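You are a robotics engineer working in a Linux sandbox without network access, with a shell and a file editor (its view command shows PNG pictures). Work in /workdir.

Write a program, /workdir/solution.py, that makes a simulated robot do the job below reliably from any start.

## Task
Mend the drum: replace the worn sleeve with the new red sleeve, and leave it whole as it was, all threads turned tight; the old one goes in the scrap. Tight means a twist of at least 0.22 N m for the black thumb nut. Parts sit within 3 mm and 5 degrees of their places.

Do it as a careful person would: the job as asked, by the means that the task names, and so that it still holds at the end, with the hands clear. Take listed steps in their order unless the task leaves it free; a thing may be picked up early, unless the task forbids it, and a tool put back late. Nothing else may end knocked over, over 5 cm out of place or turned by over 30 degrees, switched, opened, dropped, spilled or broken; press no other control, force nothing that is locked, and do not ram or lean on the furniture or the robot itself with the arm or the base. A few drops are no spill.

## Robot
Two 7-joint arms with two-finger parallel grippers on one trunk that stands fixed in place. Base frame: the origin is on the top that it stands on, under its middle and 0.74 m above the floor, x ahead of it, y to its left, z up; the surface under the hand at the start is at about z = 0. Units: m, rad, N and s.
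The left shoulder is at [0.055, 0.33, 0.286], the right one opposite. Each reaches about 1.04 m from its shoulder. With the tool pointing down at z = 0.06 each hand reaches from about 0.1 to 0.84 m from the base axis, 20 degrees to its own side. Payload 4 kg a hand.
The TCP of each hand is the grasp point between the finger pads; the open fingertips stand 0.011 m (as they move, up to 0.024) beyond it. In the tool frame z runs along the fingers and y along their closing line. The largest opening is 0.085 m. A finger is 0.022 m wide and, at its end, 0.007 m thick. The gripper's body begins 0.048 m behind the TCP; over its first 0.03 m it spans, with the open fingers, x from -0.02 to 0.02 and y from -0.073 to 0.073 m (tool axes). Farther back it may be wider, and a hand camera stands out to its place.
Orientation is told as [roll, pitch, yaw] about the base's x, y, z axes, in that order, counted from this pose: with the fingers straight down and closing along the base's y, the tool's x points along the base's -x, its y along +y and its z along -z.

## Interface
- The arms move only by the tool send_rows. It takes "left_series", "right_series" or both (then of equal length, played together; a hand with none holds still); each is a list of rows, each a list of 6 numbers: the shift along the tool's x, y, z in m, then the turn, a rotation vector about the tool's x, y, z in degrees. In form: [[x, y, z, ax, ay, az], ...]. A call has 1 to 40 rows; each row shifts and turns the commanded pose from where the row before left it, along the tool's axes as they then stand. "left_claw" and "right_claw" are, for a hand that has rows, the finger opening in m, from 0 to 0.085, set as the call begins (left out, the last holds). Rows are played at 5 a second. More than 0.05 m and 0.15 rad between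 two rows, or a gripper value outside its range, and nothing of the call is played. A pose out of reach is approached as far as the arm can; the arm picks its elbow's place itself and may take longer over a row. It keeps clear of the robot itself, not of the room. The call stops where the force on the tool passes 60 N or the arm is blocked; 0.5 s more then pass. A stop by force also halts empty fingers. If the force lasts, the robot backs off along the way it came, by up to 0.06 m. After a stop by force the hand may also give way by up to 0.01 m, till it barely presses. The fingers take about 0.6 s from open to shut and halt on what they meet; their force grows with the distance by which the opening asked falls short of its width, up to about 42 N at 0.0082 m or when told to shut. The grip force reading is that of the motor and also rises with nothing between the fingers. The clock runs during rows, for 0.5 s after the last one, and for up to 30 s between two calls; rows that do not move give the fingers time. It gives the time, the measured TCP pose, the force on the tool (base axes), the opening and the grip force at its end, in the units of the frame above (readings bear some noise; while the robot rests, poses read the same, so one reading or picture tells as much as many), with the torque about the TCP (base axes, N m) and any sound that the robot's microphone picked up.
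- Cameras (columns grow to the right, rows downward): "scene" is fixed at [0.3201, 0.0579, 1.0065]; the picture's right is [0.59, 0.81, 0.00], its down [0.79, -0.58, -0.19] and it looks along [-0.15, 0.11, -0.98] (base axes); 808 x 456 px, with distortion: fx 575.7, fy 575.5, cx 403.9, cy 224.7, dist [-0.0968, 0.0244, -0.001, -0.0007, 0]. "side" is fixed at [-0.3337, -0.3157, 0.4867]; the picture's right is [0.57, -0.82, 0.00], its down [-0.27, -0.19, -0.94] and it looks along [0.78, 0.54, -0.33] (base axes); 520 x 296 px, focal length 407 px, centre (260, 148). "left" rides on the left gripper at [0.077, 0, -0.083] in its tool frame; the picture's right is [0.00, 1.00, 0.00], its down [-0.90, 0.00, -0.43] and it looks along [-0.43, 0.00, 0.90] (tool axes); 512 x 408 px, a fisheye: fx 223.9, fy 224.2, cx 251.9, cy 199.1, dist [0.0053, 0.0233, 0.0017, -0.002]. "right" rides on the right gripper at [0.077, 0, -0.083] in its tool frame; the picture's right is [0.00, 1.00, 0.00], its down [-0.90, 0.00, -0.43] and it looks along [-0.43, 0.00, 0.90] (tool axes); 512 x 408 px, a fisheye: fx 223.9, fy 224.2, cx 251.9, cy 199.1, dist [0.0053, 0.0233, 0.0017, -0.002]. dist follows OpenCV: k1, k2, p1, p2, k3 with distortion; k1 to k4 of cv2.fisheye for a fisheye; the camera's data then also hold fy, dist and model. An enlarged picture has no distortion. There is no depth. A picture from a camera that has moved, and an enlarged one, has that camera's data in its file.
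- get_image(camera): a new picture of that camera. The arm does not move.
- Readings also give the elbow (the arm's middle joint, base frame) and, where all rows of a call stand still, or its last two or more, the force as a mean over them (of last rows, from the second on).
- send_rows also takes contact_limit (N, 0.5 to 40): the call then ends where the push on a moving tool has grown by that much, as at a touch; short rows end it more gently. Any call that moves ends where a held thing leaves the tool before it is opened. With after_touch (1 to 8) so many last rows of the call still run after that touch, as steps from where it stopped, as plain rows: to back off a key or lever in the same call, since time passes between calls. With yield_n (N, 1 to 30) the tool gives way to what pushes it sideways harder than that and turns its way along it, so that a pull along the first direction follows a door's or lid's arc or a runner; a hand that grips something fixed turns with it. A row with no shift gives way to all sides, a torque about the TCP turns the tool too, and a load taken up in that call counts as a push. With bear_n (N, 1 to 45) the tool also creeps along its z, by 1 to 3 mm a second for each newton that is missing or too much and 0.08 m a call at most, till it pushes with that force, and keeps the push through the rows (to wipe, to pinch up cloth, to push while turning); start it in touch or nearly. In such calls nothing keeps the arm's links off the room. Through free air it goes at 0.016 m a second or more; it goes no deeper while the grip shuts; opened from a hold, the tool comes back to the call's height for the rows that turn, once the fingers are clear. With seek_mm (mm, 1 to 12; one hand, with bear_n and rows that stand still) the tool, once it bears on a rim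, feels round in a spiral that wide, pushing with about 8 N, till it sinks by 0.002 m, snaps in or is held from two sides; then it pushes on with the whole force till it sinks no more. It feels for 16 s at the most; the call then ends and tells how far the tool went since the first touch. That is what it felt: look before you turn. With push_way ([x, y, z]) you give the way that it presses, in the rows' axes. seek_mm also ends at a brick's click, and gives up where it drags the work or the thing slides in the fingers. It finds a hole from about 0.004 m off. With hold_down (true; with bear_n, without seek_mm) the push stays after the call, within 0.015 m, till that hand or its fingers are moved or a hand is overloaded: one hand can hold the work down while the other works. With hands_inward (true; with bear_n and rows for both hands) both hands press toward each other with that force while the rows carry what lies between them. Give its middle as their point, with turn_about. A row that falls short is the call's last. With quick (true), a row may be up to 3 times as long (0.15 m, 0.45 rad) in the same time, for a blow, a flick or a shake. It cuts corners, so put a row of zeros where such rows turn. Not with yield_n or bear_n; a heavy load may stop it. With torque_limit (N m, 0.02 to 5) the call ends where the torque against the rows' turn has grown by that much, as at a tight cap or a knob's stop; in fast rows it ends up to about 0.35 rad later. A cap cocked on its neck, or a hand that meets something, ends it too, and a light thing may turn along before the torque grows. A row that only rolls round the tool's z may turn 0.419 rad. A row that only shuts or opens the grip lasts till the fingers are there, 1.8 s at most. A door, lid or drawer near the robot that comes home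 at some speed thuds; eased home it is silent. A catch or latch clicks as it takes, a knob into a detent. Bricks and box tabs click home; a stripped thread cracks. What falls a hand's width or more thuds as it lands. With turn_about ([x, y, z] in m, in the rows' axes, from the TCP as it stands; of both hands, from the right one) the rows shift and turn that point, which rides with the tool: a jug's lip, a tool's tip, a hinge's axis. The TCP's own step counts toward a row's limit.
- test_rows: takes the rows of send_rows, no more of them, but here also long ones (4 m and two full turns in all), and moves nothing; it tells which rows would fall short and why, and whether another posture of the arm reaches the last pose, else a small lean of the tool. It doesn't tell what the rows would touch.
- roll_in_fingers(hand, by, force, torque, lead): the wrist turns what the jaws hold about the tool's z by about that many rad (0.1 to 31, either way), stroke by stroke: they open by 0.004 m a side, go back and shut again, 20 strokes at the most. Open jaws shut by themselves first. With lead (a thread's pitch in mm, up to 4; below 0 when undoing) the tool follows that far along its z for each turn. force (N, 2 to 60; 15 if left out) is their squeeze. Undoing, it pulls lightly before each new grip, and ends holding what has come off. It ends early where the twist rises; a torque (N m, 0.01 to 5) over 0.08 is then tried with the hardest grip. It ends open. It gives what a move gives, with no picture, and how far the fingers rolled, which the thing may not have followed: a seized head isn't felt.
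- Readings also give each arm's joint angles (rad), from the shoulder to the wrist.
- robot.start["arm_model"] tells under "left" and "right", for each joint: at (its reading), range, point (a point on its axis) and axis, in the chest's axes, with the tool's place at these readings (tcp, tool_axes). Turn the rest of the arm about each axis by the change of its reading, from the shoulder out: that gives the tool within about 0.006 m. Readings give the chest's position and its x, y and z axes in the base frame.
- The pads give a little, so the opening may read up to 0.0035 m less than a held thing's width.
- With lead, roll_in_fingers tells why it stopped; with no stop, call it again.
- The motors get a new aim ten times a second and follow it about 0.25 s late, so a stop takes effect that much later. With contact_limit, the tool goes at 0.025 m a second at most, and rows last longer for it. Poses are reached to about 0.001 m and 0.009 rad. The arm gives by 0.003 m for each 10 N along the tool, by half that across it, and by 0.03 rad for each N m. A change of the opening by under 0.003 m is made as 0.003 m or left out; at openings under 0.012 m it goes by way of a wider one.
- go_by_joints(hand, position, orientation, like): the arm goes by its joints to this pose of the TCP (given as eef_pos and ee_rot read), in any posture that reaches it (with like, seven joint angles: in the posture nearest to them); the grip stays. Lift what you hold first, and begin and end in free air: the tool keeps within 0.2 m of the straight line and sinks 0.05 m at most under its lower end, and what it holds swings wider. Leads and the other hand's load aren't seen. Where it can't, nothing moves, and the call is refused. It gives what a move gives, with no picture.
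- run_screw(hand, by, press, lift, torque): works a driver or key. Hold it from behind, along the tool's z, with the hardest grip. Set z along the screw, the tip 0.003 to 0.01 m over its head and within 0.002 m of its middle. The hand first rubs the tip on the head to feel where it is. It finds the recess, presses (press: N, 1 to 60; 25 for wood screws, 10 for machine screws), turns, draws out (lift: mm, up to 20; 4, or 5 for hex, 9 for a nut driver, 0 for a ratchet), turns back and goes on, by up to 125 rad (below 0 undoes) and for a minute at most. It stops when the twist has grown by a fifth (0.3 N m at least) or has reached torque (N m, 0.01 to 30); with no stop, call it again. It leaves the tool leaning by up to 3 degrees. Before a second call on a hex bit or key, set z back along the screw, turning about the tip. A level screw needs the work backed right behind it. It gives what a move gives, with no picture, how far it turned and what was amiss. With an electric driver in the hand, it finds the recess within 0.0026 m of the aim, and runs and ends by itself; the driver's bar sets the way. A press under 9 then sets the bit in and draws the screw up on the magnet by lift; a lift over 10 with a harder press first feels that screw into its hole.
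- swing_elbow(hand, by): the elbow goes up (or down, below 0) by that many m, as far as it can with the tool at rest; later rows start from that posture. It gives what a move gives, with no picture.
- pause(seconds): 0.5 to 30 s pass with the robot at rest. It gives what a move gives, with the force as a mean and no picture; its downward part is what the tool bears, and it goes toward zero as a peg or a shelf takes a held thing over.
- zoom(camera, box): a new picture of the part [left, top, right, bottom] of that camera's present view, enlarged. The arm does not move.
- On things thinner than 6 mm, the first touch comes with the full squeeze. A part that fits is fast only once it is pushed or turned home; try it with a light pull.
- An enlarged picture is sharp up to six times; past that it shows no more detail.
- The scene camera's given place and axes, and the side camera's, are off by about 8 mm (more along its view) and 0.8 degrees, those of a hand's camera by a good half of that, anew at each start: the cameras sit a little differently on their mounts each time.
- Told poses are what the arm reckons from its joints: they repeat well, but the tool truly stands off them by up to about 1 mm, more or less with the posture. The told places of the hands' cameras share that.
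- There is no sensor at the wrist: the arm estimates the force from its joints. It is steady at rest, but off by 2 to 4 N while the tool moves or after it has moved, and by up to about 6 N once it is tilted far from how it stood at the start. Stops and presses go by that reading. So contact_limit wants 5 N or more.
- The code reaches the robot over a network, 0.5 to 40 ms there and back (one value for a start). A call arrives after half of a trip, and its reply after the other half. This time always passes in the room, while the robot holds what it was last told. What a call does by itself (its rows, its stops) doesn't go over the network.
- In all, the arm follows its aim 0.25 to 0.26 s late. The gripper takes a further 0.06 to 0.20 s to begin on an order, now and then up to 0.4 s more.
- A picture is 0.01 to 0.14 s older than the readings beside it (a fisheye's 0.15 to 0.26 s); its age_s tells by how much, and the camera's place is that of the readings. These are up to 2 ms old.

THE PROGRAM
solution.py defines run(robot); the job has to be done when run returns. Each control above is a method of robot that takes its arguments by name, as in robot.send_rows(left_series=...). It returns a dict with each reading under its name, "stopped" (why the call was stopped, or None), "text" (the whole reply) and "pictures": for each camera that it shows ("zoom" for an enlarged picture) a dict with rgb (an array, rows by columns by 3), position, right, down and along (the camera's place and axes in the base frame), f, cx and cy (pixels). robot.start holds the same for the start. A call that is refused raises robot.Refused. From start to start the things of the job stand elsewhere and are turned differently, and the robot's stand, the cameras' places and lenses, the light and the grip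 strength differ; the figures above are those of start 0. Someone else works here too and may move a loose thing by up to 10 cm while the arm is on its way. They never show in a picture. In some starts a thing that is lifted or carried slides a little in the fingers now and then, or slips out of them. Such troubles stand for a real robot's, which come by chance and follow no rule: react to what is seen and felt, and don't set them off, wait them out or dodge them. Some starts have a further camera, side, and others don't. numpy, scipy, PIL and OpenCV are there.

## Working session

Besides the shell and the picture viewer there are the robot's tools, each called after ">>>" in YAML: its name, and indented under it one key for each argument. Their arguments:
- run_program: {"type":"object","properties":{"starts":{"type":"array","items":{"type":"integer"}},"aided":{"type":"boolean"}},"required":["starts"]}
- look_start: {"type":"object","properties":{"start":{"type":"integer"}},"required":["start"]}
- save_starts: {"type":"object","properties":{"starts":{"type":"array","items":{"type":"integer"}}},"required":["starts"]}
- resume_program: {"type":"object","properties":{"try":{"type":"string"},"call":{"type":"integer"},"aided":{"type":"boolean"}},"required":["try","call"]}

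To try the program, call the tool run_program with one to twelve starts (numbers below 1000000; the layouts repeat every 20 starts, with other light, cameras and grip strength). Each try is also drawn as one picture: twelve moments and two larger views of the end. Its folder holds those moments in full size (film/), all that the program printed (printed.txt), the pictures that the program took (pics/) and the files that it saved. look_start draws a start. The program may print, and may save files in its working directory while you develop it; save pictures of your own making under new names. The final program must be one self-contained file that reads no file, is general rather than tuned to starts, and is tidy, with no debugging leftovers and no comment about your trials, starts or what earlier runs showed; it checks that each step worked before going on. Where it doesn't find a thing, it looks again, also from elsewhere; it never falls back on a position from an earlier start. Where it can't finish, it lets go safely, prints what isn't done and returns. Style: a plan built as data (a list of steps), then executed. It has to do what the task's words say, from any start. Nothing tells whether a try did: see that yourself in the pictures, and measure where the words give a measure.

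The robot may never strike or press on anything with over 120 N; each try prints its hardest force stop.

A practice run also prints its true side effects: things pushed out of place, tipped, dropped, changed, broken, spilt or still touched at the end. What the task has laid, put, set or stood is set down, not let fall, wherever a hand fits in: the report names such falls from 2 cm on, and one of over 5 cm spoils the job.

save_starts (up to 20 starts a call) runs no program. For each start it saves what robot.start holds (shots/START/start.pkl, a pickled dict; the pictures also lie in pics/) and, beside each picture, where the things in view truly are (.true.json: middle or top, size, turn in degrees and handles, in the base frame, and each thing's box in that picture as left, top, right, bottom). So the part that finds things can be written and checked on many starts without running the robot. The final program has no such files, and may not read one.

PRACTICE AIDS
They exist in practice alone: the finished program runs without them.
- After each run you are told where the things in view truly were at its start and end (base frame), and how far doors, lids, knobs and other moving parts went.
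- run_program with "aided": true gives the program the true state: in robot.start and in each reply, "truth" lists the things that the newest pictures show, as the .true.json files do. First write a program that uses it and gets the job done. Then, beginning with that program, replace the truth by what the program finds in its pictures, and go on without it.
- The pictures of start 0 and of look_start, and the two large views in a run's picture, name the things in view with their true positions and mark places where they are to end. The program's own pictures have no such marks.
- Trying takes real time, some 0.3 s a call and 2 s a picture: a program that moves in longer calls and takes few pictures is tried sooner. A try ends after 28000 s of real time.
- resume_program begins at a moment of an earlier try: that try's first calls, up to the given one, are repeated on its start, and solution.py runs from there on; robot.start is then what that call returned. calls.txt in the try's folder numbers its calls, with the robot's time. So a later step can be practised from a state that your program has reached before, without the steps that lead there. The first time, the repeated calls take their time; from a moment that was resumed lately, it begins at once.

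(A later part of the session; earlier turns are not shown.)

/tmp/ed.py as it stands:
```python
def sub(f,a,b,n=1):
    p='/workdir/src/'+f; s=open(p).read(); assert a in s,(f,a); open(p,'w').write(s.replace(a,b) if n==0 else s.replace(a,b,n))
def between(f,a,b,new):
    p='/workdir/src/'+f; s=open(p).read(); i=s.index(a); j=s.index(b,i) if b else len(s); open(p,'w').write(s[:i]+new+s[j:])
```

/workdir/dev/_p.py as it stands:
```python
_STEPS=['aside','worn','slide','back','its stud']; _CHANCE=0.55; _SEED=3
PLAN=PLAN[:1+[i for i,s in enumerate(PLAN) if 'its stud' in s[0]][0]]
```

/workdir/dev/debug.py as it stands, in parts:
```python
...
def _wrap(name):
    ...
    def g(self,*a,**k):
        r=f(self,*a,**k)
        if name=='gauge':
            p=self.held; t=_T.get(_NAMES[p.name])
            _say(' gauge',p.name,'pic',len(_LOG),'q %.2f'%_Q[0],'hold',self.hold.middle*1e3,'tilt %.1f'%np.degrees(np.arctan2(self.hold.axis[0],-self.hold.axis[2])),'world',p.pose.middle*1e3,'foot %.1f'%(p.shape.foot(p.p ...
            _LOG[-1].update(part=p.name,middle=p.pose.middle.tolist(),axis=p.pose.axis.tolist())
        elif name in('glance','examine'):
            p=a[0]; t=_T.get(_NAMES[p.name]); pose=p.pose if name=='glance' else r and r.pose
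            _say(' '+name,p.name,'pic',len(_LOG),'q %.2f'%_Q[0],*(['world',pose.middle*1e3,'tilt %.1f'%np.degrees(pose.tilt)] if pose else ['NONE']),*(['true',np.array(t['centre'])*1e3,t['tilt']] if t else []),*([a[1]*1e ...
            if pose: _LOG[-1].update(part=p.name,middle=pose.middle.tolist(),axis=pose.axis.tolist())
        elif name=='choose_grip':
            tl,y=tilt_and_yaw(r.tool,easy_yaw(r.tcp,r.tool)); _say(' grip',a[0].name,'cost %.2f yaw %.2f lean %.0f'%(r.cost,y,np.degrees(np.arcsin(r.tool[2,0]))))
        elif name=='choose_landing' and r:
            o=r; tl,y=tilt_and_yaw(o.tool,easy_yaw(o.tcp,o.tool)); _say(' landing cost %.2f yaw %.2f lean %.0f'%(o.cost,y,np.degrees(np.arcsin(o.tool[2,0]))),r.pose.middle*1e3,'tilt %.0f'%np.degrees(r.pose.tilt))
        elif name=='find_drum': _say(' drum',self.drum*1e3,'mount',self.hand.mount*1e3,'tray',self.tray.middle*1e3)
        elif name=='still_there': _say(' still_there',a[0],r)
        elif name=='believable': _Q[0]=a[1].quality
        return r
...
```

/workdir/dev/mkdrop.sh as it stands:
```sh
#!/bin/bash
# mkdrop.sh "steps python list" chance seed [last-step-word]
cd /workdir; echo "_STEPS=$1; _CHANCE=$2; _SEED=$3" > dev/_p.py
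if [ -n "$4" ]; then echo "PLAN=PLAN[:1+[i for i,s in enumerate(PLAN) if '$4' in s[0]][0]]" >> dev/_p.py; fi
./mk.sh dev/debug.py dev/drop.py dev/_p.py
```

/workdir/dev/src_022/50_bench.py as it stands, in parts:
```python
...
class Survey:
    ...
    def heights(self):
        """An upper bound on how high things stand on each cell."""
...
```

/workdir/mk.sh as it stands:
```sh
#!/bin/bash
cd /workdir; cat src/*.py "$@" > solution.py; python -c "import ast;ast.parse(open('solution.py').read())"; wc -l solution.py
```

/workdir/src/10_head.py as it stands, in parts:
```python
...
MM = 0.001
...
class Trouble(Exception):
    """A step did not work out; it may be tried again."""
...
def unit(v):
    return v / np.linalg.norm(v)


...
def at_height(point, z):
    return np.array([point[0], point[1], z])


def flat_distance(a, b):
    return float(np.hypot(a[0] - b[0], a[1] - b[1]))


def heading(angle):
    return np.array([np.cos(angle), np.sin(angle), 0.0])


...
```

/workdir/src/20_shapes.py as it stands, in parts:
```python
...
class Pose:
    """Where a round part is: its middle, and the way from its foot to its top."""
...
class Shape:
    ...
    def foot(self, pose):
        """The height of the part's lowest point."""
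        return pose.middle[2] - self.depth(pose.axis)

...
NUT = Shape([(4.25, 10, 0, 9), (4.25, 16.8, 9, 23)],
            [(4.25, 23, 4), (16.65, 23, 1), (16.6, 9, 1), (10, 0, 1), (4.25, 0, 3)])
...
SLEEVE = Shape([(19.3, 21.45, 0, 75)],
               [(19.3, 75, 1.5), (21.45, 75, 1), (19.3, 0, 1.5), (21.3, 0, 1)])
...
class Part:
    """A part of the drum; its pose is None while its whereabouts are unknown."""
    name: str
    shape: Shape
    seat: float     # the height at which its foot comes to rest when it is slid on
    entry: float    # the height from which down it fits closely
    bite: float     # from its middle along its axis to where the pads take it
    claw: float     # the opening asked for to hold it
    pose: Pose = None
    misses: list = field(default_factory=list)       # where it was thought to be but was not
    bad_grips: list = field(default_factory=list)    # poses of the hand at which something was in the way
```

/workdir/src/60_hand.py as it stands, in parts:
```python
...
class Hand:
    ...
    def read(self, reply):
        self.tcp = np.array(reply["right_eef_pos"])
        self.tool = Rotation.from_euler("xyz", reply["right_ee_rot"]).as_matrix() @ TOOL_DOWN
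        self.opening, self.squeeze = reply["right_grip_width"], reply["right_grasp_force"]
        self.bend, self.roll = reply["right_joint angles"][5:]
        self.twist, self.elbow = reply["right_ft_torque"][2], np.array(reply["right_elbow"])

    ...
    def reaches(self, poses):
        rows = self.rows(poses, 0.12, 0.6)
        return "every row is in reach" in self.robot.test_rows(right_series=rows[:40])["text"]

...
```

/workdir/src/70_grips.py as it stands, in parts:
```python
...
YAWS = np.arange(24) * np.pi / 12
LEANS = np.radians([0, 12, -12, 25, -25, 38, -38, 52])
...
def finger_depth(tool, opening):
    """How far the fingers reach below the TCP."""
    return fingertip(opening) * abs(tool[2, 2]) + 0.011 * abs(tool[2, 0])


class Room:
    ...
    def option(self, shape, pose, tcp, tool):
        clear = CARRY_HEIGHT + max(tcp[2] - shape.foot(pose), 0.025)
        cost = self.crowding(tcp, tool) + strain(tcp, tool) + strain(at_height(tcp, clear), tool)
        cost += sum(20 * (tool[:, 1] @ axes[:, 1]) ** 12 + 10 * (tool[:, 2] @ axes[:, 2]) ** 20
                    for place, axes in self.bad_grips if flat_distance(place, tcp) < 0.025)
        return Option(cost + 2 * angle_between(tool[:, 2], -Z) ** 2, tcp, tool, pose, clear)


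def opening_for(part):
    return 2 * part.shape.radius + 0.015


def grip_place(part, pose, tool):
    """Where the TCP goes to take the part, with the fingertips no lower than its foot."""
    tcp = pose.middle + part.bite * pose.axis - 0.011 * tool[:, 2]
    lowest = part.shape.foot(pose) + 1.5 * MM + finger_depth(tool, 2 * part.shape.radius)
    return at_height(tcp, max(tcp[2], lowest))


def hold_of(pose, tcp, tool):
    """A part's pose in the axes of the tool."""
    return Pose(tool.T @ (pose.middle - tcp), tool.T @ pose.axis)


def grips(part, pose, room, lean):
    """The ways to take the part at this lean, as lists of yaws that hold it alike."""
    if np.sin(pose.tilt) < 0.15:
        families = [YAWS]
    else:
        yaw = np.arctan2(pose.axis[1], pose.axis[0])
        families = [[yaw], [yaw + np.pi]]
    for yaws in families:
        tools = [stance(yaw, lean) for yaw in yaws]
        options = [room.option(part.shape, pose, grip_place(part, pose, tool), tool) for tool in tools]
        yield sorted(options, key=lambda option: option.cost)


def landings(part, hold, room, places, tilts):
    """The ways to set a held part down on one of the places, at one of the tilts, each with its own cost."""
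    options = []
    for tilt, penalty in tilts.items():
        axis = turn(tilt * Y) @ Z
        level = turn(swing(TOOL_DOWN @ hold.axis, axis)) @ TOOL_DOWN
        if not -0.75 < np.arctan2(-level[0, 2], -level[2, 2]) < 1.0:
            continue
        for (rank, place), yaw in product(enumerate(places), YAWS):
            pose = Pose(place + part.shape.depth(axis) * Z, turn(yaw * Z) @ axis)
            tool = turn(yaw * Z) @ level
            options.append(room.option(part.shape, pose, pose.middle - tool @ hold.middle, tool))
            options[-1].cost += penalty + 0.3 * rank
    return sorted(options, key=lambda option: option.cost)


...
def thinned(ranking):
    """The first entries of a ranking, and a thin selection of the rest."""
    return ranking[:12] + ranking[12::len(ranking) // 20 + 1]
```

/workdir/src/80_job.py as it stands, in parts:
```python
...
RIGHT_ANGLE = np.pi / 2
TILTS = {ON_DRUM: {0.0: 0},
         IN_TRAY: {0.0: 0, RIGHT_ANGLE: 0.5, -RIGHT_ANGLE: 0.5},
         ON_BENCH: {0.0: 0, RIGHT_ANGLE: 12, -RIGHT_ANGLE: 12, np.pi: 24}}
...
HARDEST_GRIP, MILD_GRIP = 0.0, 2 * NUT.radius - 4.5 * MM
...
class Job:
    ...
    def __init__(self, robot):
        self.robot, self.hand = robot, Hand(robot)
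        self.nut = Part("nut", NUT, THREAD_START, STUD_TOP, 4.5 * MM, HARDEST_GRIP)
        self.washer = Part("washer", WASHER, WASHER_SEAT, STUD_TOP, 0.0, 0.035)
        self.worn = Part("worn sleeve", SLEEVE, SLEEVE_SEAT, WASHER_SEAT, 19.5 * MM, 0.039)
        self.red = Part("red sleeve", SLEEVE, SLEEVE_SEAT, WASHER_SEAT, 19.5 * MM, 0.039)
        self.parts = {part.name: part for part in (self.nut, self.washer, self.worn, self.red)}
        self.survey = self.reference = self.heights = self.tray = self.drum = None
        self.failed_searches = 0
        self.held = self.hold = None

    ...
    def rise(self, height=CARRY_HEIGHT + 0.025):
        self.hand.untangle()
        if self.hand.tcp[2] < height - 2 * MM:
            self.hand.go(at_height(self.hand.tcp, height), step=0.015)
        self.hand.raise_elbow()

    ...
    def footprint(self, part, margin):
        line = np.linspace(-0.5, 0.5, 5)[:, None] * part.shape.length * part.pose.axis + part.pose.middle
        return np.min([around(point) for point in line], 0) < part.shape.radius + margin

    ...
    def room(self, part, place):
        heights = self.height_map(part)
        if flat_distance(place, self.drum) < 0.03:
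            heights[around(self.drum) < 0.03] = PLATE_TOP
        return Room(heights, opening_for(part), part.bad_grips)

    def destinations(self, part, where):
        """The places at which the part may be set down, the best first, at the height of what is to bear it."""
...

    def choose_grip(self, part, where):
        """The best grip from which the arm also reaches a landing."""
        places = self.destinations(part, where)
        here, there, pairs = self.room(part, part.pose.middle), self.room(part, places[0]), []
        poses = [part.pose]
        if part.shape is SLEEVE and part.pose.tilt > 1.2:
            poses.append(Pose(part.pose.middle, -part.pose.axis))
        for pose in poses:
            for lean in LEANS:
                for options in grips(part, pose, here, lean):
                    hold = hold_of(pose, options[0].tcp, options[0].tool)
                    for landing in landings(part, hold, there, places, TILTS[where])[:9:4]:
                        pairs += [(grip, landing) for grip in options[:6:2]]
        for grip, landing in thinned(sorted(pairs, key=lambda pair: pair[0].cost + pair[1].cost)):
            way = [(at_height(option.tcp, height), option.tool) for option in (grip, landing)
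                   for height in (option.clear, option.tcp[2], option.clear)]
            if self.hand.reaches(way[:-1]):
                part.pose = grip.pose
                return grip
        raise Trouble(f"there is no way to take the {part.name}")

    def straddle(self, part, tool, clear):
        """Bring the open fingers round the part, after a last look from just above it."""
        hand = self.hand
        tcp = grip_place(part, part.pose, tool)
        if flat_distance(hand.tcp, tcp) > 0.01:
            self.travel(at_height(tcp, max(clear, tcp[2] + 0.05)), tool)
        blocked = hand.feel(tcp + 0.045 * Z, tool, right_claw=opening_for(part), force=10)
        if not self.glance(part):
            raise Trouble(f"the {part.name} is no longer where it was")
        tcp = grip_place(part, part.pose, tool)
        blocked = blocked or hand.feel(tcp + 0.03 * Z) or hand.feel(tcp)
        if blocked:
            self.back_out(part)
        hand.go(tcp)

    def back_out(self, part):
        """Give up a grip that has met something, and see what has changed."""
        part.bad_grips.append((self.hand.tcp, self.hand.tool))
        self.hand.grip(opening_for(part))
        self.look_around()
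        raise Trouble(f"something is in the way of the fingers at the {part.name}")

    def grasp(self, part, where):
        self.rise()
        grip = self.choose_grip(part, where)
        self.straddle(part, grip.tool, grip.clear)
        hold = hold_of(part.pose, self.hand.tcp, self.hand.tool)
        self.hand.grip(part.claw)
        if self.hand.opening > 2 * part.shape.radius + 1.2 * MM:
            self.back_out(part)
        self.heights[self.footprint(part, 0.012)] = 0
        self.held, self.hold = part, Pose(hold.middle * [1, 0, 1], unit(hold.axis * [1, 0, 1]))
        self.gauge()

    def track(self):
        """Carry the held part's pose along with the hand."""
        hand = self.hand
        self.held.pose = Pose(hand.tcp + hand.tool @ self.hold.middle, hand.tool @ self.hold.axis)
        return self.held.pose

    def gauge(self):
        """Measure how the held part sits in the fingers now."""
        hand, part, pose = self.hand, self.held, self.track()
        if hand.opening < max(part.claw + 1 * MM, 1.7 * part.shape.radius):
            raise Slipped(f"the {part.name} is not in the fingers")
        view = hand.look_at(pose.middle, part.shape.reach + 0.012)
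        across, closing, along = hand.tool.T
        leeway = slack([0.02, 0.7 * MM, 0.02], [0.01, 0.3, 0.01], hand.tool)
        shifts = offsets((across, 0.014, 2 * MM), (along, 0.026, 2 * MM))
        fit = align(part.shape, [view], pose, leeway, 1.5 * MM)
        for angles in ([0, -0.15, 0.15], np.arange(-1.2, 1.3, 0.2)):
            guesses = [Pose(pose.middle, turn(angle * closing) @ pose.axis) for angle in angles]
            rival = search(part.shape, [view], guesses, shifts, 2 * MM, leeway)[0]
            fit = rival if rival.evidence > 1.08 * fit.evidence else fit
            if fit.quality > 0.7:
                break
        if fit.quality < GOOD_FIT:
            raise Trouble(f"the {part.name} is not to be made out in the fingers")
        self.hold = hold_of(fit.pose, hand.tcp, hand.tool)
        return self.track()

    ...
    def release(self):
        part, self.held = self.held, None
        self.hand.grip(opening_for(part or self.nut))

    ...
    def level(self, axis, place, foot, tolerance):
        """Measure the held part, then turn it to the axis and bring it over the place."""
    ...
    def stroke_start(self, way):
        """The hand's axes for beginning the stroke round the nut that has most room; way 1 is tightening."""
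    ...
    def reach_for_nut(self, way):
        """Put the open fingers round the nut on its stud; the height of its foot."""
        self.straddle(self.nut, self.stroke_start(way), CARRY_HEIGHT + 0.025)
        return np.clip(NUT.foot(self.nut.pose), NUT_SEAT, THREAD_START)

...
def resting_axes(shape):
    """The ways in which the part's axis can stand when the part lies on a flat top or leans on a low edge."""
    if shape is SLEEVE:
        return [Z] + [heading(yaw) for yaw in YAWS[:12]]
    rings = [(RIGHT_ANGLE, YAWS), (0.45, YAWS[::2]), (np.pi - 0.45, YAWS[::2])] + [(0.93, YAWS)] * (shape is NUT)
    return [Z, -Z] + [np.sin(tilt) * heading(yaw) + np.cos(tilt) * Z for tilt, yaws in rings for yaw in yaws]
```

```bash
cd /workdir && f(){ sed 's/   */ /g; s/\[ /[/g' | cut -c1-${1:-170}; }; echo == 41; awk '/DROP nut/{f=1} f' runs/025_start41/log.txt | grep "DROP\|exam\|grip\|TOUCH\|glance" | f 120 | head -24; echo == 46; grep -B9 -A8 -m1 "TROUBLE Trouble out of reach" runs/025_start46/log.txt | f 250
```

```text
== 41
 550.5 ## DROP nut [325.7 115.7 175.3]
 575.0 examine nut pic 71 q 0.78 world [381.3 138.1 16.8] tilt 89.0 true [380. 138. 17.] 90 [375. 135. 0.]
 575.0 grip nut cost 12.51 yaw -1.47 lean 52
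 586.4 #288 send 27 pos [383.3 125.9 108.6] F [-0.3 1.1 -0.3] Tz 0.0 w 48.4 g 0 el 0.33 -0.22 0.59 limit=10 _claw=0.0486
 586.4 glance nut pic 72 q 0.79 world [380.8 139.4 16.8] tilt 89.3 true [380. 138. 17.] 90
 607.8 grip nut cost 29.55 yaw -1.47 lean -25
 617.7 glance nut pic 79 q 0.86 world [381.1 137.5 16.7] tilt 89.3 true [380. 138. 17.] 90
 621.4 #310 send 8 pos [381.1 137.4 33.8] F [-0.5 2.4 1.3] Tz -0.04 w 48.4 g 1 el 0.24 0.01 0.45 limit=7 TOUCH
 642.8 grip nut cost 60.79 yaw -4.61 lean -38
 655.7 #329 send 27 pos [384. 125.9 102.4] F [-0.5 0. 0.1] Tz -0.21 w 48.4 g 1 el 0.28 -0.18 0.61 limit=10 _claw=0.0486 
 655.7 glance nut pic 86 q 0.85 world [380.2 139.4 16.5] tilt 89.4 true [380. 138. 17.] 90
 682.0 grip nut cost 88.48 yaw -1.46 lean 52
 690.5 #349 send 27 pos [383.1 126.7 108.8] F [-0.5 1.1 0.6] Tz -0.09 w 48.4 g 0 el 0.35 -0.24 0.58 limit=10 _claw=0.048
 690.5 glance nut pic 93 q 0.79 world [380.6 139.7 16.5] tilt 89.6 true [380. 138. 17.] 90
 711.9 grip nut cost 98.96 yaw -1.47 lean 0
 721.2 #368 send 27 pos [382.8 136.7 91. ] F [0.5 3. -0.2] Tz 0.05 w 48.4 g 0 el 0.25 -0.09 0.57 limit=10 _claw=0.0486 T
 721.2 glance nut pic 100 q 0.83 world [381.2 138. 16.4] tilt 89.6 true [380. 138. 17.] 90
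 741.0 grip nut cost 120.77 yaw -1.46 lean -25
 750.9 glance nut pic 107 q 0.86 world [381. 137.5 16.4] tilt 89.6 true [380. 138. 17.] 90
 754.9 #389 send 9 pos [381.4 137.9 34.1] F [-0.7 2.7 -0.2] Tz 0.0 w 48.4 g 0 el 0.26 0.00 0.45 limit=7 TOUCH
 776.6 grip nut cost 156.50 yaw -4.60 lean -38
 789.5 #408 send 27 pos [382.3 127.1 103. ] F [1.4 1.6 0.3] Tz 0.19 w 48.4 g 0 el 0.30 -0.20 0.61 limit=10 _claw=0.0486 
 789.5 glance nut pic 114 q 0.85 world [380. 139.6 16.4] tilt 89.6 true [380. 138. 17.] 90
 816.0 grip nut cost 167.99 yaw -1.46 lean 12
== 46
 818.1 #445 send 14 pos [348.9 50. 338.4] F [-2.1 0.1 0.1] Tz -0.12 w 57.7 g 0 el 0.18 -0.22 0.67 
 818.1 examine washer pic 130 q 0.82 world [252.8 22.6 7.2] tilt 179.4 true [254. 22. 7.] 180 [255. 25. 0.]
 818.1 grip washer cost 1.68 yaw -1.31 lean 52
 822.5 #448 send 11 pos [254.9 14.6 190.8] F [0.1 2.2 0.5] Tz -0.08 w 57.7 g 0 el 0.30 -0.43 0.61 
 824.7 #449 swin 0 pos [254.8 14.6 190.9] F [-1.5 1.9 3. ] Tz -0.37 w 57.7 g 0 el 0.23 -0.32 0.67 by=0.1 right hand out of reach, approached as far as the arm can: row 1
 830.8 #450 send 27 pos [254.4 13.3 68. ] F [0.8 0.2 0.9] Tz -0.06 w 57.7 g 0 el 0.23 0.04 0.41 limit=10 _claw=0.0579 
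 830.8 glance washer pic 131 q 0.85 world [252.7 21.7 7.4] tilt 179.4 true [254. 22. 7.] 180
 832.5 #452 send 5 pos [255.5 13.6 54.3] F [1.1 1.9 2. ] Tz 0.0 w 57.7 g 0 el 0.22 0.04 0.38 limit=7 
 834.2 #453 send 9 pos [256. 14.9 33. ] F [0.3 1.3 2.2] Tz -0.02 w 57.7 g 0 el 0.23 0.05 0.36 limit=7 right hand out of reach, approached as far as the arm can: row 6 (row 6: joint 6, 7 at its end (1 is at the shoulder); short by 0.005 m and 0.0 rad)
 834.2 !! TROUBLE Trouble out of reach
 839.3 #454 send 23 pos [256.5 15.1 341.2] F [0.8 3. 0.7] Tz -0.25 w 57.7 g 0 el 0.05 -0.19 0.68 
 844.6 #455 go_b 0 pos [250. -19.9 340.3] F [-0.4 0.5 -0.6] Tz -0.11 w 57.7 g 0 el 0.10 -0.29 0.70 
 844.6 grip washer cost 1.68 yaw -1.31 lean 52
 847.4 #457 send 10 pos [252.6 -1.4 256.8] F [-0.1 2.1 1.8] Tz -0.11 w 57.7 g 0 el 0.09 -0.31 0.70 
 849.9 #458 send 10 pos [254.7 14.3 190.2] F [0.9 2. 0.1] Tz 0.0 w 57.7 g 0 el 0.21 -0.27 0.67 
 856.0 #459 send 27 pos [254.5 13. 69.9] F [-0.3 3.3 0.8] Tz -0.04 w 57.7 g 0 el 0.22 0.04 0.41 limit=10 _claw=0.0579 
 856.0 glance washer pic 132 q 0.86 world [252.4 21.8 7.4] tilt 179.4 true [254. 22. 7.] 180
 857.8 #461 send 6 pos [255.7 14.5 54.9] F [-0.8 1.7 3.8] Tz -0.17 w 57.7 g 0 el 0.22 0.04 0.38 limit=7 
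```

```bash
cd /workdir && python - <<'E'
exec(open('/workdir/dev/ed.py').read())
between('20_shapes.py','    seat: float ',None,'''    seat: float       # the height at which its foot comes to rest when it is slid on
    entry: float      # the height from which down it fits closely
    bite: float       # from its middle along its axis to where the pads take it
    squeeze: float    # by how much less than its width the fingers are told to open to hold it
    pose: Pose = None
    endwise: bool = False                            # whether it is taken by its ends instead of its sides
    misses: list = field(default_factory=list)       # where it was thought to be but was not
    bad_grips: list = field(default_factory=list)    # the grips that have failed since it was last held

    @property
    def width(self):
        return self.shape.length if self.endwise else 2 * self.shape.radius

    @property
    def opening(self):
        """The opening of the fingers for passing over it."""
        return min(self.width + 0.015, 0.085)

    @property
    def claw(self):
        """The opening asked for to hold it."""
        return max(self.width - self.squeeze, 0.0)
''')
between('70_grips.py','def opening_for(','def hold_of','''def grip_place(part, pose, tool):
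    """Where the TCP goes to take the part, with the fingertips no lower than its foot."""
    tcp = pose.middle + (0 if part.endwise else part.bite) * pose.axis - 0.011 * tool[:, 2]
    lowest = part.shape.foot(pose) + 1.5 * MM + finger_depth(tool, part.width)
    return at_height(tcp, max(tcp[2], lowest))


''')
sub('70_grips.py','''        yaw = np.arctan2(pose.axis[1], pose.axis[0])
        families''','''        yaw = np.arctan2(pose.axis[1], pose.axis[0]) + part.endwise * np.pi / 2
        families''')
sub('70_grips.py','''        if not -0.75 < np.arctan2(-level[0, 2], -level[2, 2]) < 1.0:''','''        if abs(level[2, 1]) > 0.5 or not -0.75 < np.arctan2(-level[0, 2], -level[2, 2]) < 1.0:''')
sub('70_grips.py','''        cost += sum(20 * (tool[:, 1] @ axes[:, 1]) ** 12 + 10 * (tool[:, 2] @ axes[:, 2]) ** 20
                    for place, axes in self.bad_grips if flat_distance(place, tcp) < 0.025)
''','''        cost += sum(20 * (tool[:, 1] @ bad.tool[:, 1]) ** 12 + 10 * (tool[:, 2] @ bad.tool[:, 2]) ** 20
                    for bad in self.bad_grips if flat_distance(bad.tcp, tcp) < 0.025)
''')
sub('80_job.py','STUD_TOP, 4.5 * MM, HARDEST_GRIP)','STUD_TOP, 4.5 * MM, 2 * NUT.radius)')
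sub('80_job.py','STUD_TOP, 0.0, 0.035)','STUD_TOP, 0.0, 8 * MM)')
sub('80_job.py','19.5 * MM, 0.039)','19.5 * MM, 3.9 * MM)',0)
sub('80_job.py','opening_for(part or self.nut)','(part or self.nut).opening')
sub('80_job.py','opening_for(part)','part.opening',0)
between('80_job.py','    def choose_grip(','    def straddle','''    def pairings(self, part, pose, where):
        """Grips of the part in this pose, each with a landing that it allows."""
        places = self.destinations(part, where)
        here, there = self.room(part, pose.middle), self.room(part, places[0])
        for lean in LEANS:
            for options in grips(part, pose, here, lean):
                hold = hold_of(pose, options[0].tcp, options[0].tool)
                yield from product(options[:6:2], landings(part, hold, there, places, TILTS[where])[:9:4])

    def choose_grip(self, part, where):
        """The best grip from which the arm also reaches a landing."""
        ways, choices = [(part.pose, False)], []
        if abs(part.pose.axis[2]) < 0.15:
            ways.append((part.pose, True))
        if part.shape is SLEEVE and part.pose.tilt > 1.2:
            ways.append((Pose(part.pose.middle, -part.pose.axis), False))
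        for pose, endwise in ways:
            part.endwise = endwise
            choices += [(grip, landing, endwise) for grip, landing in self.pairings(part, pose, where)]
        for grip, landing, endwise in thinned(sorted(choices, key=lambda choice: choice[0].cost + choice[1].cost)):
            path = [(at_height(option.tcp, height), option.tool) for option in (grip, landing)
                    for height in (option.clear, option.tcp[2], option.clear)]
            if self.hand.reaches(path[:-1]):
                part.pose, part.endwise = grip.pose, endwise
                return grip
        raise Trouble(f"there is no way to take the {part.name}")

''')
sub('80_job.py','''        part.bad_grips.append((self.hand.tcp, self.hand.tool))
''','')
between('80_job.py','    def grasp(','    def track','''    def grasp(self, part, where):
        self.rise()
        grip = self.choose_grip(part, where)
        part.bad_grips.append(grip)
        self.straddle(part, grip.tool, grip.clear)
        hold = hold_of(part.pose, self.hand.tcp, self.hand.tool)
        self.hand.grip(part.claw)
        if self.hand.opening > part.width + 1.2 * MM:
            self.back_out(part)
        self.heights[self.footprint(part, 0.012)] = 0
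        free_axes = [0, 1, 0] if part.endwise else [1, 0, 1]
        self.held, self.hold = part, Pose(hold.middle * [1, 0, 1], unit(hold.axis * free_axes))
        self.gauge()
        part.bad_grips.clear()

''')
sub('80_job.py','max(part.claw + 1 * MM, 1.7 * part.shape.radius)','max(part.claw + 1 * MM, 0.85 * part.width)')
sub('80_job.py','''        self.straddle(self.nut, self.stroke_start(way)''','''        self.nut.endwise = False
        self.straddle(self.nut, self.stroke_start(way)''')
sub('80_job.py','''        return [Z] + [heading(yaw) for yaw in YAWS[:12]]
    rings = [(RIGHT_ANGLE, YAWS), (0.45, YAWS[::2]), (np.pi - 0.45, YAWS[::2])] + [(0.93, YAWS)] * (shape is NUT)
    return [Z, -Z] + [np.sin''','''        rings = [(0, [0]), (0.9, YAWS), (1.2, YAWS), (RIGHT_ANGLE, YAWS[:12])]
    else:
        rings = [(0, [0]), (0.45, YAWS[::2]), (0.93, YAWS), (RIGHT_ANGLE, YAWS), (2.7, YAWS[::2]), (np.pi, [0])]
    return [np.sin''')
sub('70_grips.py','''    yaw = np.arctan2(pose.axis[1], pose.axis[0])
    return min(room''','''    yaw = np.arctan2(pose.axis[1], pose.axis[0])
    return min(room''')
E
grep -n "opening_for\|\.claw\|endwise" src/*.py dev/debug.py | cut -c1-150; dev/mkdrop.sh "['aside','worn','slide','back','its stud']" 0.55 3 "its stud"
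```

```text
src/20_shapes.py:107:    endwise: bool = False                            # whether it is taken by its ends instead of its sides
src/20_shapes.py:113:        return self.shape.length if self.endwise else 2 * self.shape.radius
src/70_grips.py:65:    tcp = pose.middle + (0 if part.endwise else part.bite) * pose.axis - 0.011 * tool[:, 2]
src/70_grips.py:80:        yaw = np.arctan2(pose.axis[1], pose.axis[0]) + part.endwise * np.pi / 2
src/80_job.py:286:        for pose, endwise in ways:
src/80_job.py:287:            part.endwise = endwise
src/80_job.py:288:            choices += [(grip, landing, endwise) for grip, landing in self.pairings(part, pose, where)]
src/80_job.py:289:        for grip, landing, endwise in thinned(sorted(choices, key=lambda choice: choice[0].cost + choice[1].cost)):
src/80_job.py:293:                part.pose, part.endwise = grip.pose, endwise
src/80_job.py:324:        self.hand.grip(part.claw)
src/80_job.py:328:        free_axes = [0, 1, 0] if part.endwise else [1, 0, 1]
src/80_job.py:342:        if hand.opening < max(part.claw + 1 * MM, 0.85 * part.width):
src/80_job.py:533:        self.nut.endwise = False
1643 solution.py
```

```bash
cd /workdir && sed -i 's/max(part.claw + 1 \* MM, 0.85 \* part.width)/max(part.claw + 1 * MM, part.width - 5 * MM)/' src/80_job.py && sed -i "s/_say(' grip',a\[0\].name,/_say(' grip',a[0].name,'ENDWISE'*a[0].endwise,/" dev/debug.py && dev/mkdrop.sh "['aside','worn','slide','back','its stud']" 0.55 3 "its stud"
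```

```text
1643 solution.py
```

>>> run_program:
  starts: [41,46,49,43,51,52,56,57]
  aided: true

```text
start 41: the program ran to its end; ended at 928 s after 510 calls; force stops 0; side effects: none; picture: runs/026_start41/film.png
truly, at the start (base frame, m): red sleeve middle [0.306, -0.016, 0.038], turned -146.0 degrees; clamp washer middle [0.325, 0.11, 0.107], turned -90.0 degrees; black thumb nut middle [0.325, 0.11, 0.125], turned -90.0 degrees; worn sleeve middle [0.325, 0.11, 0.062], turned -90.0 degrees; scrap top [0.379, 0.298, 0.004], turned -91.0 degrees; wide green sleeve middle [0.365, -0.11, 0.038], turned 90.0 degrees; scrap tray middle [0.379, 0.298, 0.015], turned -91.0 degrees; leaflet middle [0.566, 0.143, 0.133], turned -87.0 degrees; red cone ring middle [0.365, -0.27, 0.012], turned -90.0 degrees; domed knob middle [0.295, -0.27, 0.016], turned 90.0 degrees
truly, at the end (base frame, m): red sleeve middle [0.325, 0.11, 0.062], turned -151.0 degrees; clamp washer middle [0.326, 0.11, 0.107], turned -60.0 degrees; black thumb nut middle [0.325, 0.11, 0.133], turned -133.0 degrees; worn sleeve middle [0.379, 0.295, 0.042], turned -75.0 degrees; scrap top [0.379, 0.298, 0.004], turned -91.0 degrees; leaflet middle [0.566, 0.143, 0.133], turned -87.0 degrees; scrap tray middle [0.379, 0.298, 0.015], turned -91.0 degrees; wide green sleeve middle [0.365, -0.11, 0.038], turned 90.0 degrees; domed knob middle [0.295, -0.27, 0.016], turned 90.0 degrees; red cone ring middle [0.365, -0.27, 0.012], turned -90.0 degrees
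set the washer aside: stopped in row 9 (right hand): the held thing left the tool; the commanded pose is now the measured one
slide the red sleeve on: dropped for practice
put the nut on its stud: stopped in row 5 (right hand): the held thing left the tool; the commanded pose is now the measured one
put the nut on its stud: dropped for practice
The drum has its new sleeve, and the worn one is in the scrap.
t 928.5 pics 147

start 46: the program ran to its end; ended at 608 s after 313 calls; force stops 0; side effects: none; picture: runs/026_start46/film.png
truly, at the start (base frame, m): red sleeve middle [0.257, 0.042, 0.038], turned 23.0 degrees; clamp washer middle [0.375, 0.11, 0.107], turned -90.0 degrees; black thumb nut middle [0.375, 0.11, 0.125], turned -90.0 degrees; worn sleeve middle [0.375, 0.11, 0.062], turned -90.0 degrees; scrap top [0.317, 0.258, 0.004], turned -78.0 degrees; wide green sleeve middle [0.415, -0.11, 0.038], turned 90.0 degrees; leaflet middle [0.573, 0.015, 0.133], turned -89.0 degrees; scrap tray middle [0.317, 0.258, 0.015], turned -78.0 degrees; domed knob middle [0.345, -0.27, 0.016], turned 90.0 degrees; red cone ring middle [0.415, -0.27, 0.012], turned -90.0 degrees
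truly, at the end (base frame, m): red sleeve middle [0.375, 0.11, 0.062], turned 83.0 degrees; clamp washer middle [0.375, 0.11, 0.107], turned -90.0 degrees; black thumb nut middle [0.375, 0.11, 0.133], turned 96.0 degrees; worn sleeve middle [0.316, 0.26, 0.042], turned -90.0 degrees; scrap top [0.317, 0.258, 0.004], turned -78.0 degrees; leaflet middle [0.573, 0.015, 0.133], turned -89.0 degrees; scrap tray middle [0.317, 0.258, 0.015], turned -78.0 degrees; wide green sleeve middle [0.415, -0.11, 0.038], turned 90.0 degrees; domed knob middle [0.345, -0.27, 0.016], turned 90.0 degrees; red cone ring middle [0.415, -0.27, 0.012], turned -90.0 degrees
put the worn sleeve in the scrap: dropped for practice
The drum has its new sleeve, and the worn one is in the scrap.
t 608.3 pics 84

start 49: the program ran to its end; ended at 768 s after 398 calls; force stops 0; side effects: none; picture: runs/026_start49/film.png
truly, at the start (base frame, m): red sleeve middle [0.241, -0.092, 0.038], turned -67.0 degrees; clamp washer middle [0.375, 0.11, 0.107], turned -90.0 degrees; black thumb nut middle [0.375, 0.11, 0.125], turned -90.0 degrees; worn sleeve middle [0.375, 0.11, 0.062], turned -90.0 degrees; scrap top [0.301, 0.288, 0.004], turned -75.0 degrees; wide green sleeve middle [0.415, -0.11, 0.038], turned 90.0 degrees; scrap tray middle [0.301, 0.288, 0.015], turned -75.0 degrees; red cone ring middle [0.415, -0.27, 0.012], turned -90.0 degrees; leaflet middle [0.62, 0.168, 0.133], turned -87.0 degrees; domed knob middle [0.345, -0.27, 0.016], turned 90.0 degrees; label barrel middle [0.415, -0.34, 0.015], turned -90.0 degrees; brown foot ring middle [0.345, -0.34, 0.011], turned -90.0 degrees
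truly, at the end (base frame, m): red sleeve middle [0.375, 0.111, 0.062], turned 72.0 degrees; clamp washer middle [0.375, 0.11, 0.107], turned -136.0 degrees; black thumb nut middle [0.375, 0.11, 0.133], turned 3.0 degrees; worn sleeve middle [0.304, 0.291, 0.042], turned -84.0 degrees; scrap top [0.301, 0.288, 0.004], turned -75.0 degrees; scrap tray middle [0.301, 0.288, 0.015], turned -75.0 degrees; leaflet middle [0.62, 0.168, 0.133], turned -87.0 degrees; wide green sleeve middle [0.415, -0.11, 0.038], turned 90.0 degrees; domed knob middle [0.345, -0.27, 0.016], turned 90.0 degrees; red cone ring middle [0.415, -0.27, 0.012], turned -90.0 degrees
set the washer aside: dropped for practice
slide the red sleeve on: dropped for practice
The drum has its new sleeve, and the worn one is in the scrap.
t 767.6 pics 108

start 43: the program ran to its end; ended at 965 s after 520 calls; force stops 0; side effects: none; picture: runs/026_start43/film.png
truly, at the start (base frame, m): red sleeve middle [0.389, -0.017, 0.038], turned -15.0 degrees; clamp washer middle [0.375, 0.11, 0.107], turned -90.0 degrees; black thumb nut middle [0.375, 0.11, 0.125], turned -90.0 degrees; worn sleeve middle [0.375, 0.11, 0.062], turned -90.0 degrees; scrap top [0.303, 0.306, 0.004], turned -53.0 degrees; scrap tray middle [0.303, 0.306, 0.015], turned -53.0 degrees; wide green sleeve middle [0.415, -0.11, 0.038], turned 90.0 degrees; leaflet middle [0.599, 0.048, 0.133], turned -89.0 degrees
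truly, at the end (base frame, m): red sleeve middle [0.375, 0.11, 0.062], turned 102.0 degrees; clamp washer middle [0.375, 0.11, 0.107], turned -75.0 degrees; black thumb nut middle [0.375, 0.11, 0.133], turned 67.0 degrees; worn sleeve middle [0.306, 0.305, 0.042], turned -90.0 degrees; scrap top [0.303, 0.306, 0.004], turned -53.0 degrees; leaflet middle [0.599, 0.048, 0.133], turned -89.0 degrees; wide green sleeve middle [0.415, -0.11, 0.038], turned 90.0 degrees; scrap tray middle [0.303, 0.306, 0.015], turned -53.0 degrees; domed knob middle [0.345, -0.27, 0.016], turned 90.0 degrees; red cone ring middle [0.415, -0.27, 0.012], turned -90.0 degrees
set the nut aside: dropped for practice
set the washer aside: dropped for practice
slide the red sleeve on: the red sleeve is no longer where it was
slide the red sleeve on: dropped for practice
slide the red sleeve on: something is in the way of the fingers at the red sleeve
put the washer back: dropped for practice
The drum has its new sleeve, and the worn one is in the scrap.
t 965.4 pics 149

start 51: the program ran to its end; ended at 1012 s after 546 calls; force stops 0; side effects: none; picture: runs/026_start51/film.png
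truly, at the start (base frame, m): red sleeve middle [0.222, -0.141, 0.038], turned 99.0 degrees; clamp washer middle [0.202, -0.046, 0.107], turned -135.0 degrees; black thumb nut middle [0.202, -0.046, 0.125], turned -135.0 degrees; worn sleeve middle [0.202, -0.046, 0.062], turned -135.0 degrees; scrap top [0.257, 0.12, 0.004], turned -103.0 degrees; leaflet middle [0.362, -0.216, 0.133], turned -134.0 degrees; scrap tray middle [0.257, 0.12, 0.015], turned -103.0 degrees; wide green sleeve middle [0.074, -0.23, 0.038], turned 45.0 degrees
truly, at the end (base frame, m): rubber core middle [0.202, -0.046, 0.062], turned -135.0 degrees; red sleeve middle [-0.239, -0.039, 0.021], turned 164.0 degrees; clamp washer middle [0.324, -0.014, 0.007], turned -45.0 degrees; black thumb nut middle [0.119, 0.071, 0.012], turned -99.0 degrees; worn sleeve middle [0.259, 0.121, 0.042], turned -134.0 degrees; scrap top [0.257, 0.12, 0.004], turned -103.0 degrees; scrap tray middle [0.257, 0.12, 0.015], turned -103.0 degrees; leaflet middle [0.362, -0.216, 0.133], turned -134.0 degrees; wide green sleeve middle [0.074, -0.23, 0.038], turned 45.0 degrees
set the nut aside: dropped for practice
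slide the red sleeve on: stopped in row 16 (right hand): the held thing left the tool; the commanded pose is now the measured one
slide the red sleeve on: dropped for practice
slide the red sleeve on: stopped in row 6 (right hand): the held thing left the tool; the commanded pose is now the measured one
slide the red sleeve on: the red sleeve is not to be seen
slide the red sleeve on: the red sleeve is not to be seen
slide the red sleeve on: the red sleeve is not to be seen
slide the red sleeve on: the red sleeve is not to be seen
slide the red sleeve on: the red sleeve is not to be seen
slide the red sleeve on: the red sleeve is not to be seen
Not done: slide the red sleeve on; put the washer back; put the nut on its stud
t 1011.6 pics 195

start 52: the program ran to its end; ended at 905 s after 493 calls; force stops 0; side effects: drum worn was dropped, not set down; picture: runs/026_start52/film.png
truly, at the start (base frame, m): red sleeve middle [0.175, 0.033, 0.038], turned -15.0 degrees; clamp washer middle [0.375, 0.11, 0.107], turned -90.0 degrees; black thumb nut middle [0.375, 0.11, 0.125], turned -90.0 degrees; worn sleeve middle [0.375, 0.11, 0.062], turned -90.0 degrees; scrap top [0.279, 0.233, 0.004], turned -72.0 degrees; leaflet middle [0.575, 0.066, 0.133], turned -91.0 degrees; wide green sleeve middle [0.415, -0.11, 0.038], turned 90.0 degrees; scrap tray middle [0.279, 0.233, 0.015], turned -72.0 degrees; red cone ring middle [0.415, -0.27, 0.012], turned -90.0 degrees; domed knob middle [0.345, -0.27, 0.016], turned 90.0 degrees
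truly, at the end (base frame, m): red sleeve middle [0.374, 0.111, 0.062], turned 0.0 degrees; clamp washer middle [0.375, 0.11, 0.107], turned -90.0 degrees; black thumb nut middle [0.375, 0.11, 0.133], turned -68.0 degrees; worn sleeve middle [0.287, 0.228, 0.025], turned 105.0 degrees; scrap top [0.279, 0.233, 0.004], turned -72.0 degrees; leaflet middle [0.575, 0.066, 0.133], turned -91.0 degrees; scrap tray middle [0.279, 0.233, 0.015], turned -72.0 degrees; wide green sleeve middle [0.404, -0.105, 0.038], turned 81.0 degrees; domed knob middle [0.345, -0.27, 0.016], turned 90.0 degrees; red cone ring middle [0.415, -0.27, 0.012], turned -90.0 degrees
set the nut aside: dropped for practice
set the nut aside: something is in the way of the fingers at the nut
set the washer aside: dropped for practice
put the worn sleeve in the scrap: dropped for practice
slide the red sleeve on: the red sleeve is no longer where it was
put the washer back: dropped for practice
The drum has its new sleeve, and the worn one is in the scrap.
t 904.5 pics 144

start 56: the program ran to its end; ended at 781 s after 408 calls; force stops 0; side effects: none; picture: runs/026_start56/film.png
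truly, at the start (base frame, m): red sleeve middle [0.281, -0.065, 0.038], turned 130.0 degrees; clamp washer middle [0.375, 0.11, 0.107], turned -90.0 degrees; black thumb nut middle [0.375, 0.11, 0.125], turned -90.0 degrees; worn sleeve middle [0.375, 0.11, 0.062], turned -90.0 degrees; scrap top [0.292, 0.254, 0.004], turned -74.0 degrees; wide green sleeve middle [0.415, -0.11, 0.038], turned 90.0 degrees; leaflet middle [0.63, 0.023, 0.133], turned -90.0 degrees; scrap tray middle [0.292, 0.254, 0.015], turned -74.0 degrees; domed knob middle [0.345, -0.27, 0.016], turned 90.0 degrees; red cone ring middle [0.415, -0.27, 0.012], turned -90.0 degrees; label barrel middle [0.415, -0.34, 0.015], turned -90.0 degrees; brown foot ring middle [0.345, -0.34, 0.011], turned -90.0 degrees
truly, at the end (base frame, m): red sleeve middle [0.374, 0.11, 0.062], turned 130.0 degrees; clamp washer middle [0.375, 0.11, 0.107], turned -90.0 degrees; black thumb nut middle [0.375, 0.11, 0.133], turned 164.0 degrees; worn sleeve middle [0.291, 0.256, 0.042], turned -90.0 degrees; scrap top [0.292, 0.254, 0.004], turned -74.0 degrees; scrap tray middle [0.292, 0.254, 0.015], turned -74.0 degrees; wide green sleeve middle [0.415, -0.11, 0.038], turned 90.0 degrees; leaflet middle [0.63, 0.023, 0.133], turned -90.0 degrees; domed knob middle [0.345, -0.27, 0.016], turned 90.0 degrees; red cone ring middle [0.415, -0.27, 0.012], turned -90.0 degrees
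set the nut aside: dropped for practice
put the nut on its stud: dropped for practice
The drum has its new sleeve, and the worn one is in the scrap.
t 780.8 pics 111

start 57: the program ran to its end; ended at 645 s after 335 calls; force stops 0; side effects: none; picture: runs/026_start57/film.png
truly, at the start (base frame, m): red sleeve middle [0.09, -0.064, 0.038], turned -152.0 degrees; clamp washer middle [0.202, -0.046, 0.107], turned -135.0 degrees; black thumb nut middle [0.202, -0.046, 0.125], turned -135.0 degrees; worn sleeve middle [0.202, -0.046, 0.062], turned -135.0 degrees; scrap top [0.332, 0.115, 0.004], turned -126.0 degrees; leaflet middle [0.351, -0.198, 0.133], turned -132.0 degrees; scrap tray middle [0.332, 0.115, 0.015], turned -126.0 degrees
truly, at the end (base frame, m): red sleeve middle [0.202, -0.046, 0.062], turned 137.0 degrees; clamp washer middle [0.202, -0.046, 0.107], turned -135.0 degrees; black thumb nut middle [0.202, -0.046, 0.133], turned 110.0 degrees; worn sleeve middle [0.333, 0.115, 0.042], turned -135.0 degrees; scrap top [0.332, 0.115, 0.004], turned -126.0 degrees; leaflet middle [0.351, -0.198, 0.133], turned -132.0 degrees; wide green sleeve middle [0.074, -0.23, 0.038], turned 45.0 degrees; scrap tray middle [0.332, 0.115, 0.015], turned -126.0 degrees; domed knob middle [-0.088, -0.293, 0.016], turned 45.0 degrees; red cone ring middle [-0.039, -0.343, 0.012], turned -135.0 degrees
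slide the red sleeve on: dropped for practice
put the nut on its stud: the nut is no longer where it was
The drum has its new sleeve, and the worn one is in the scrap.
t 644.9 pics 94
```

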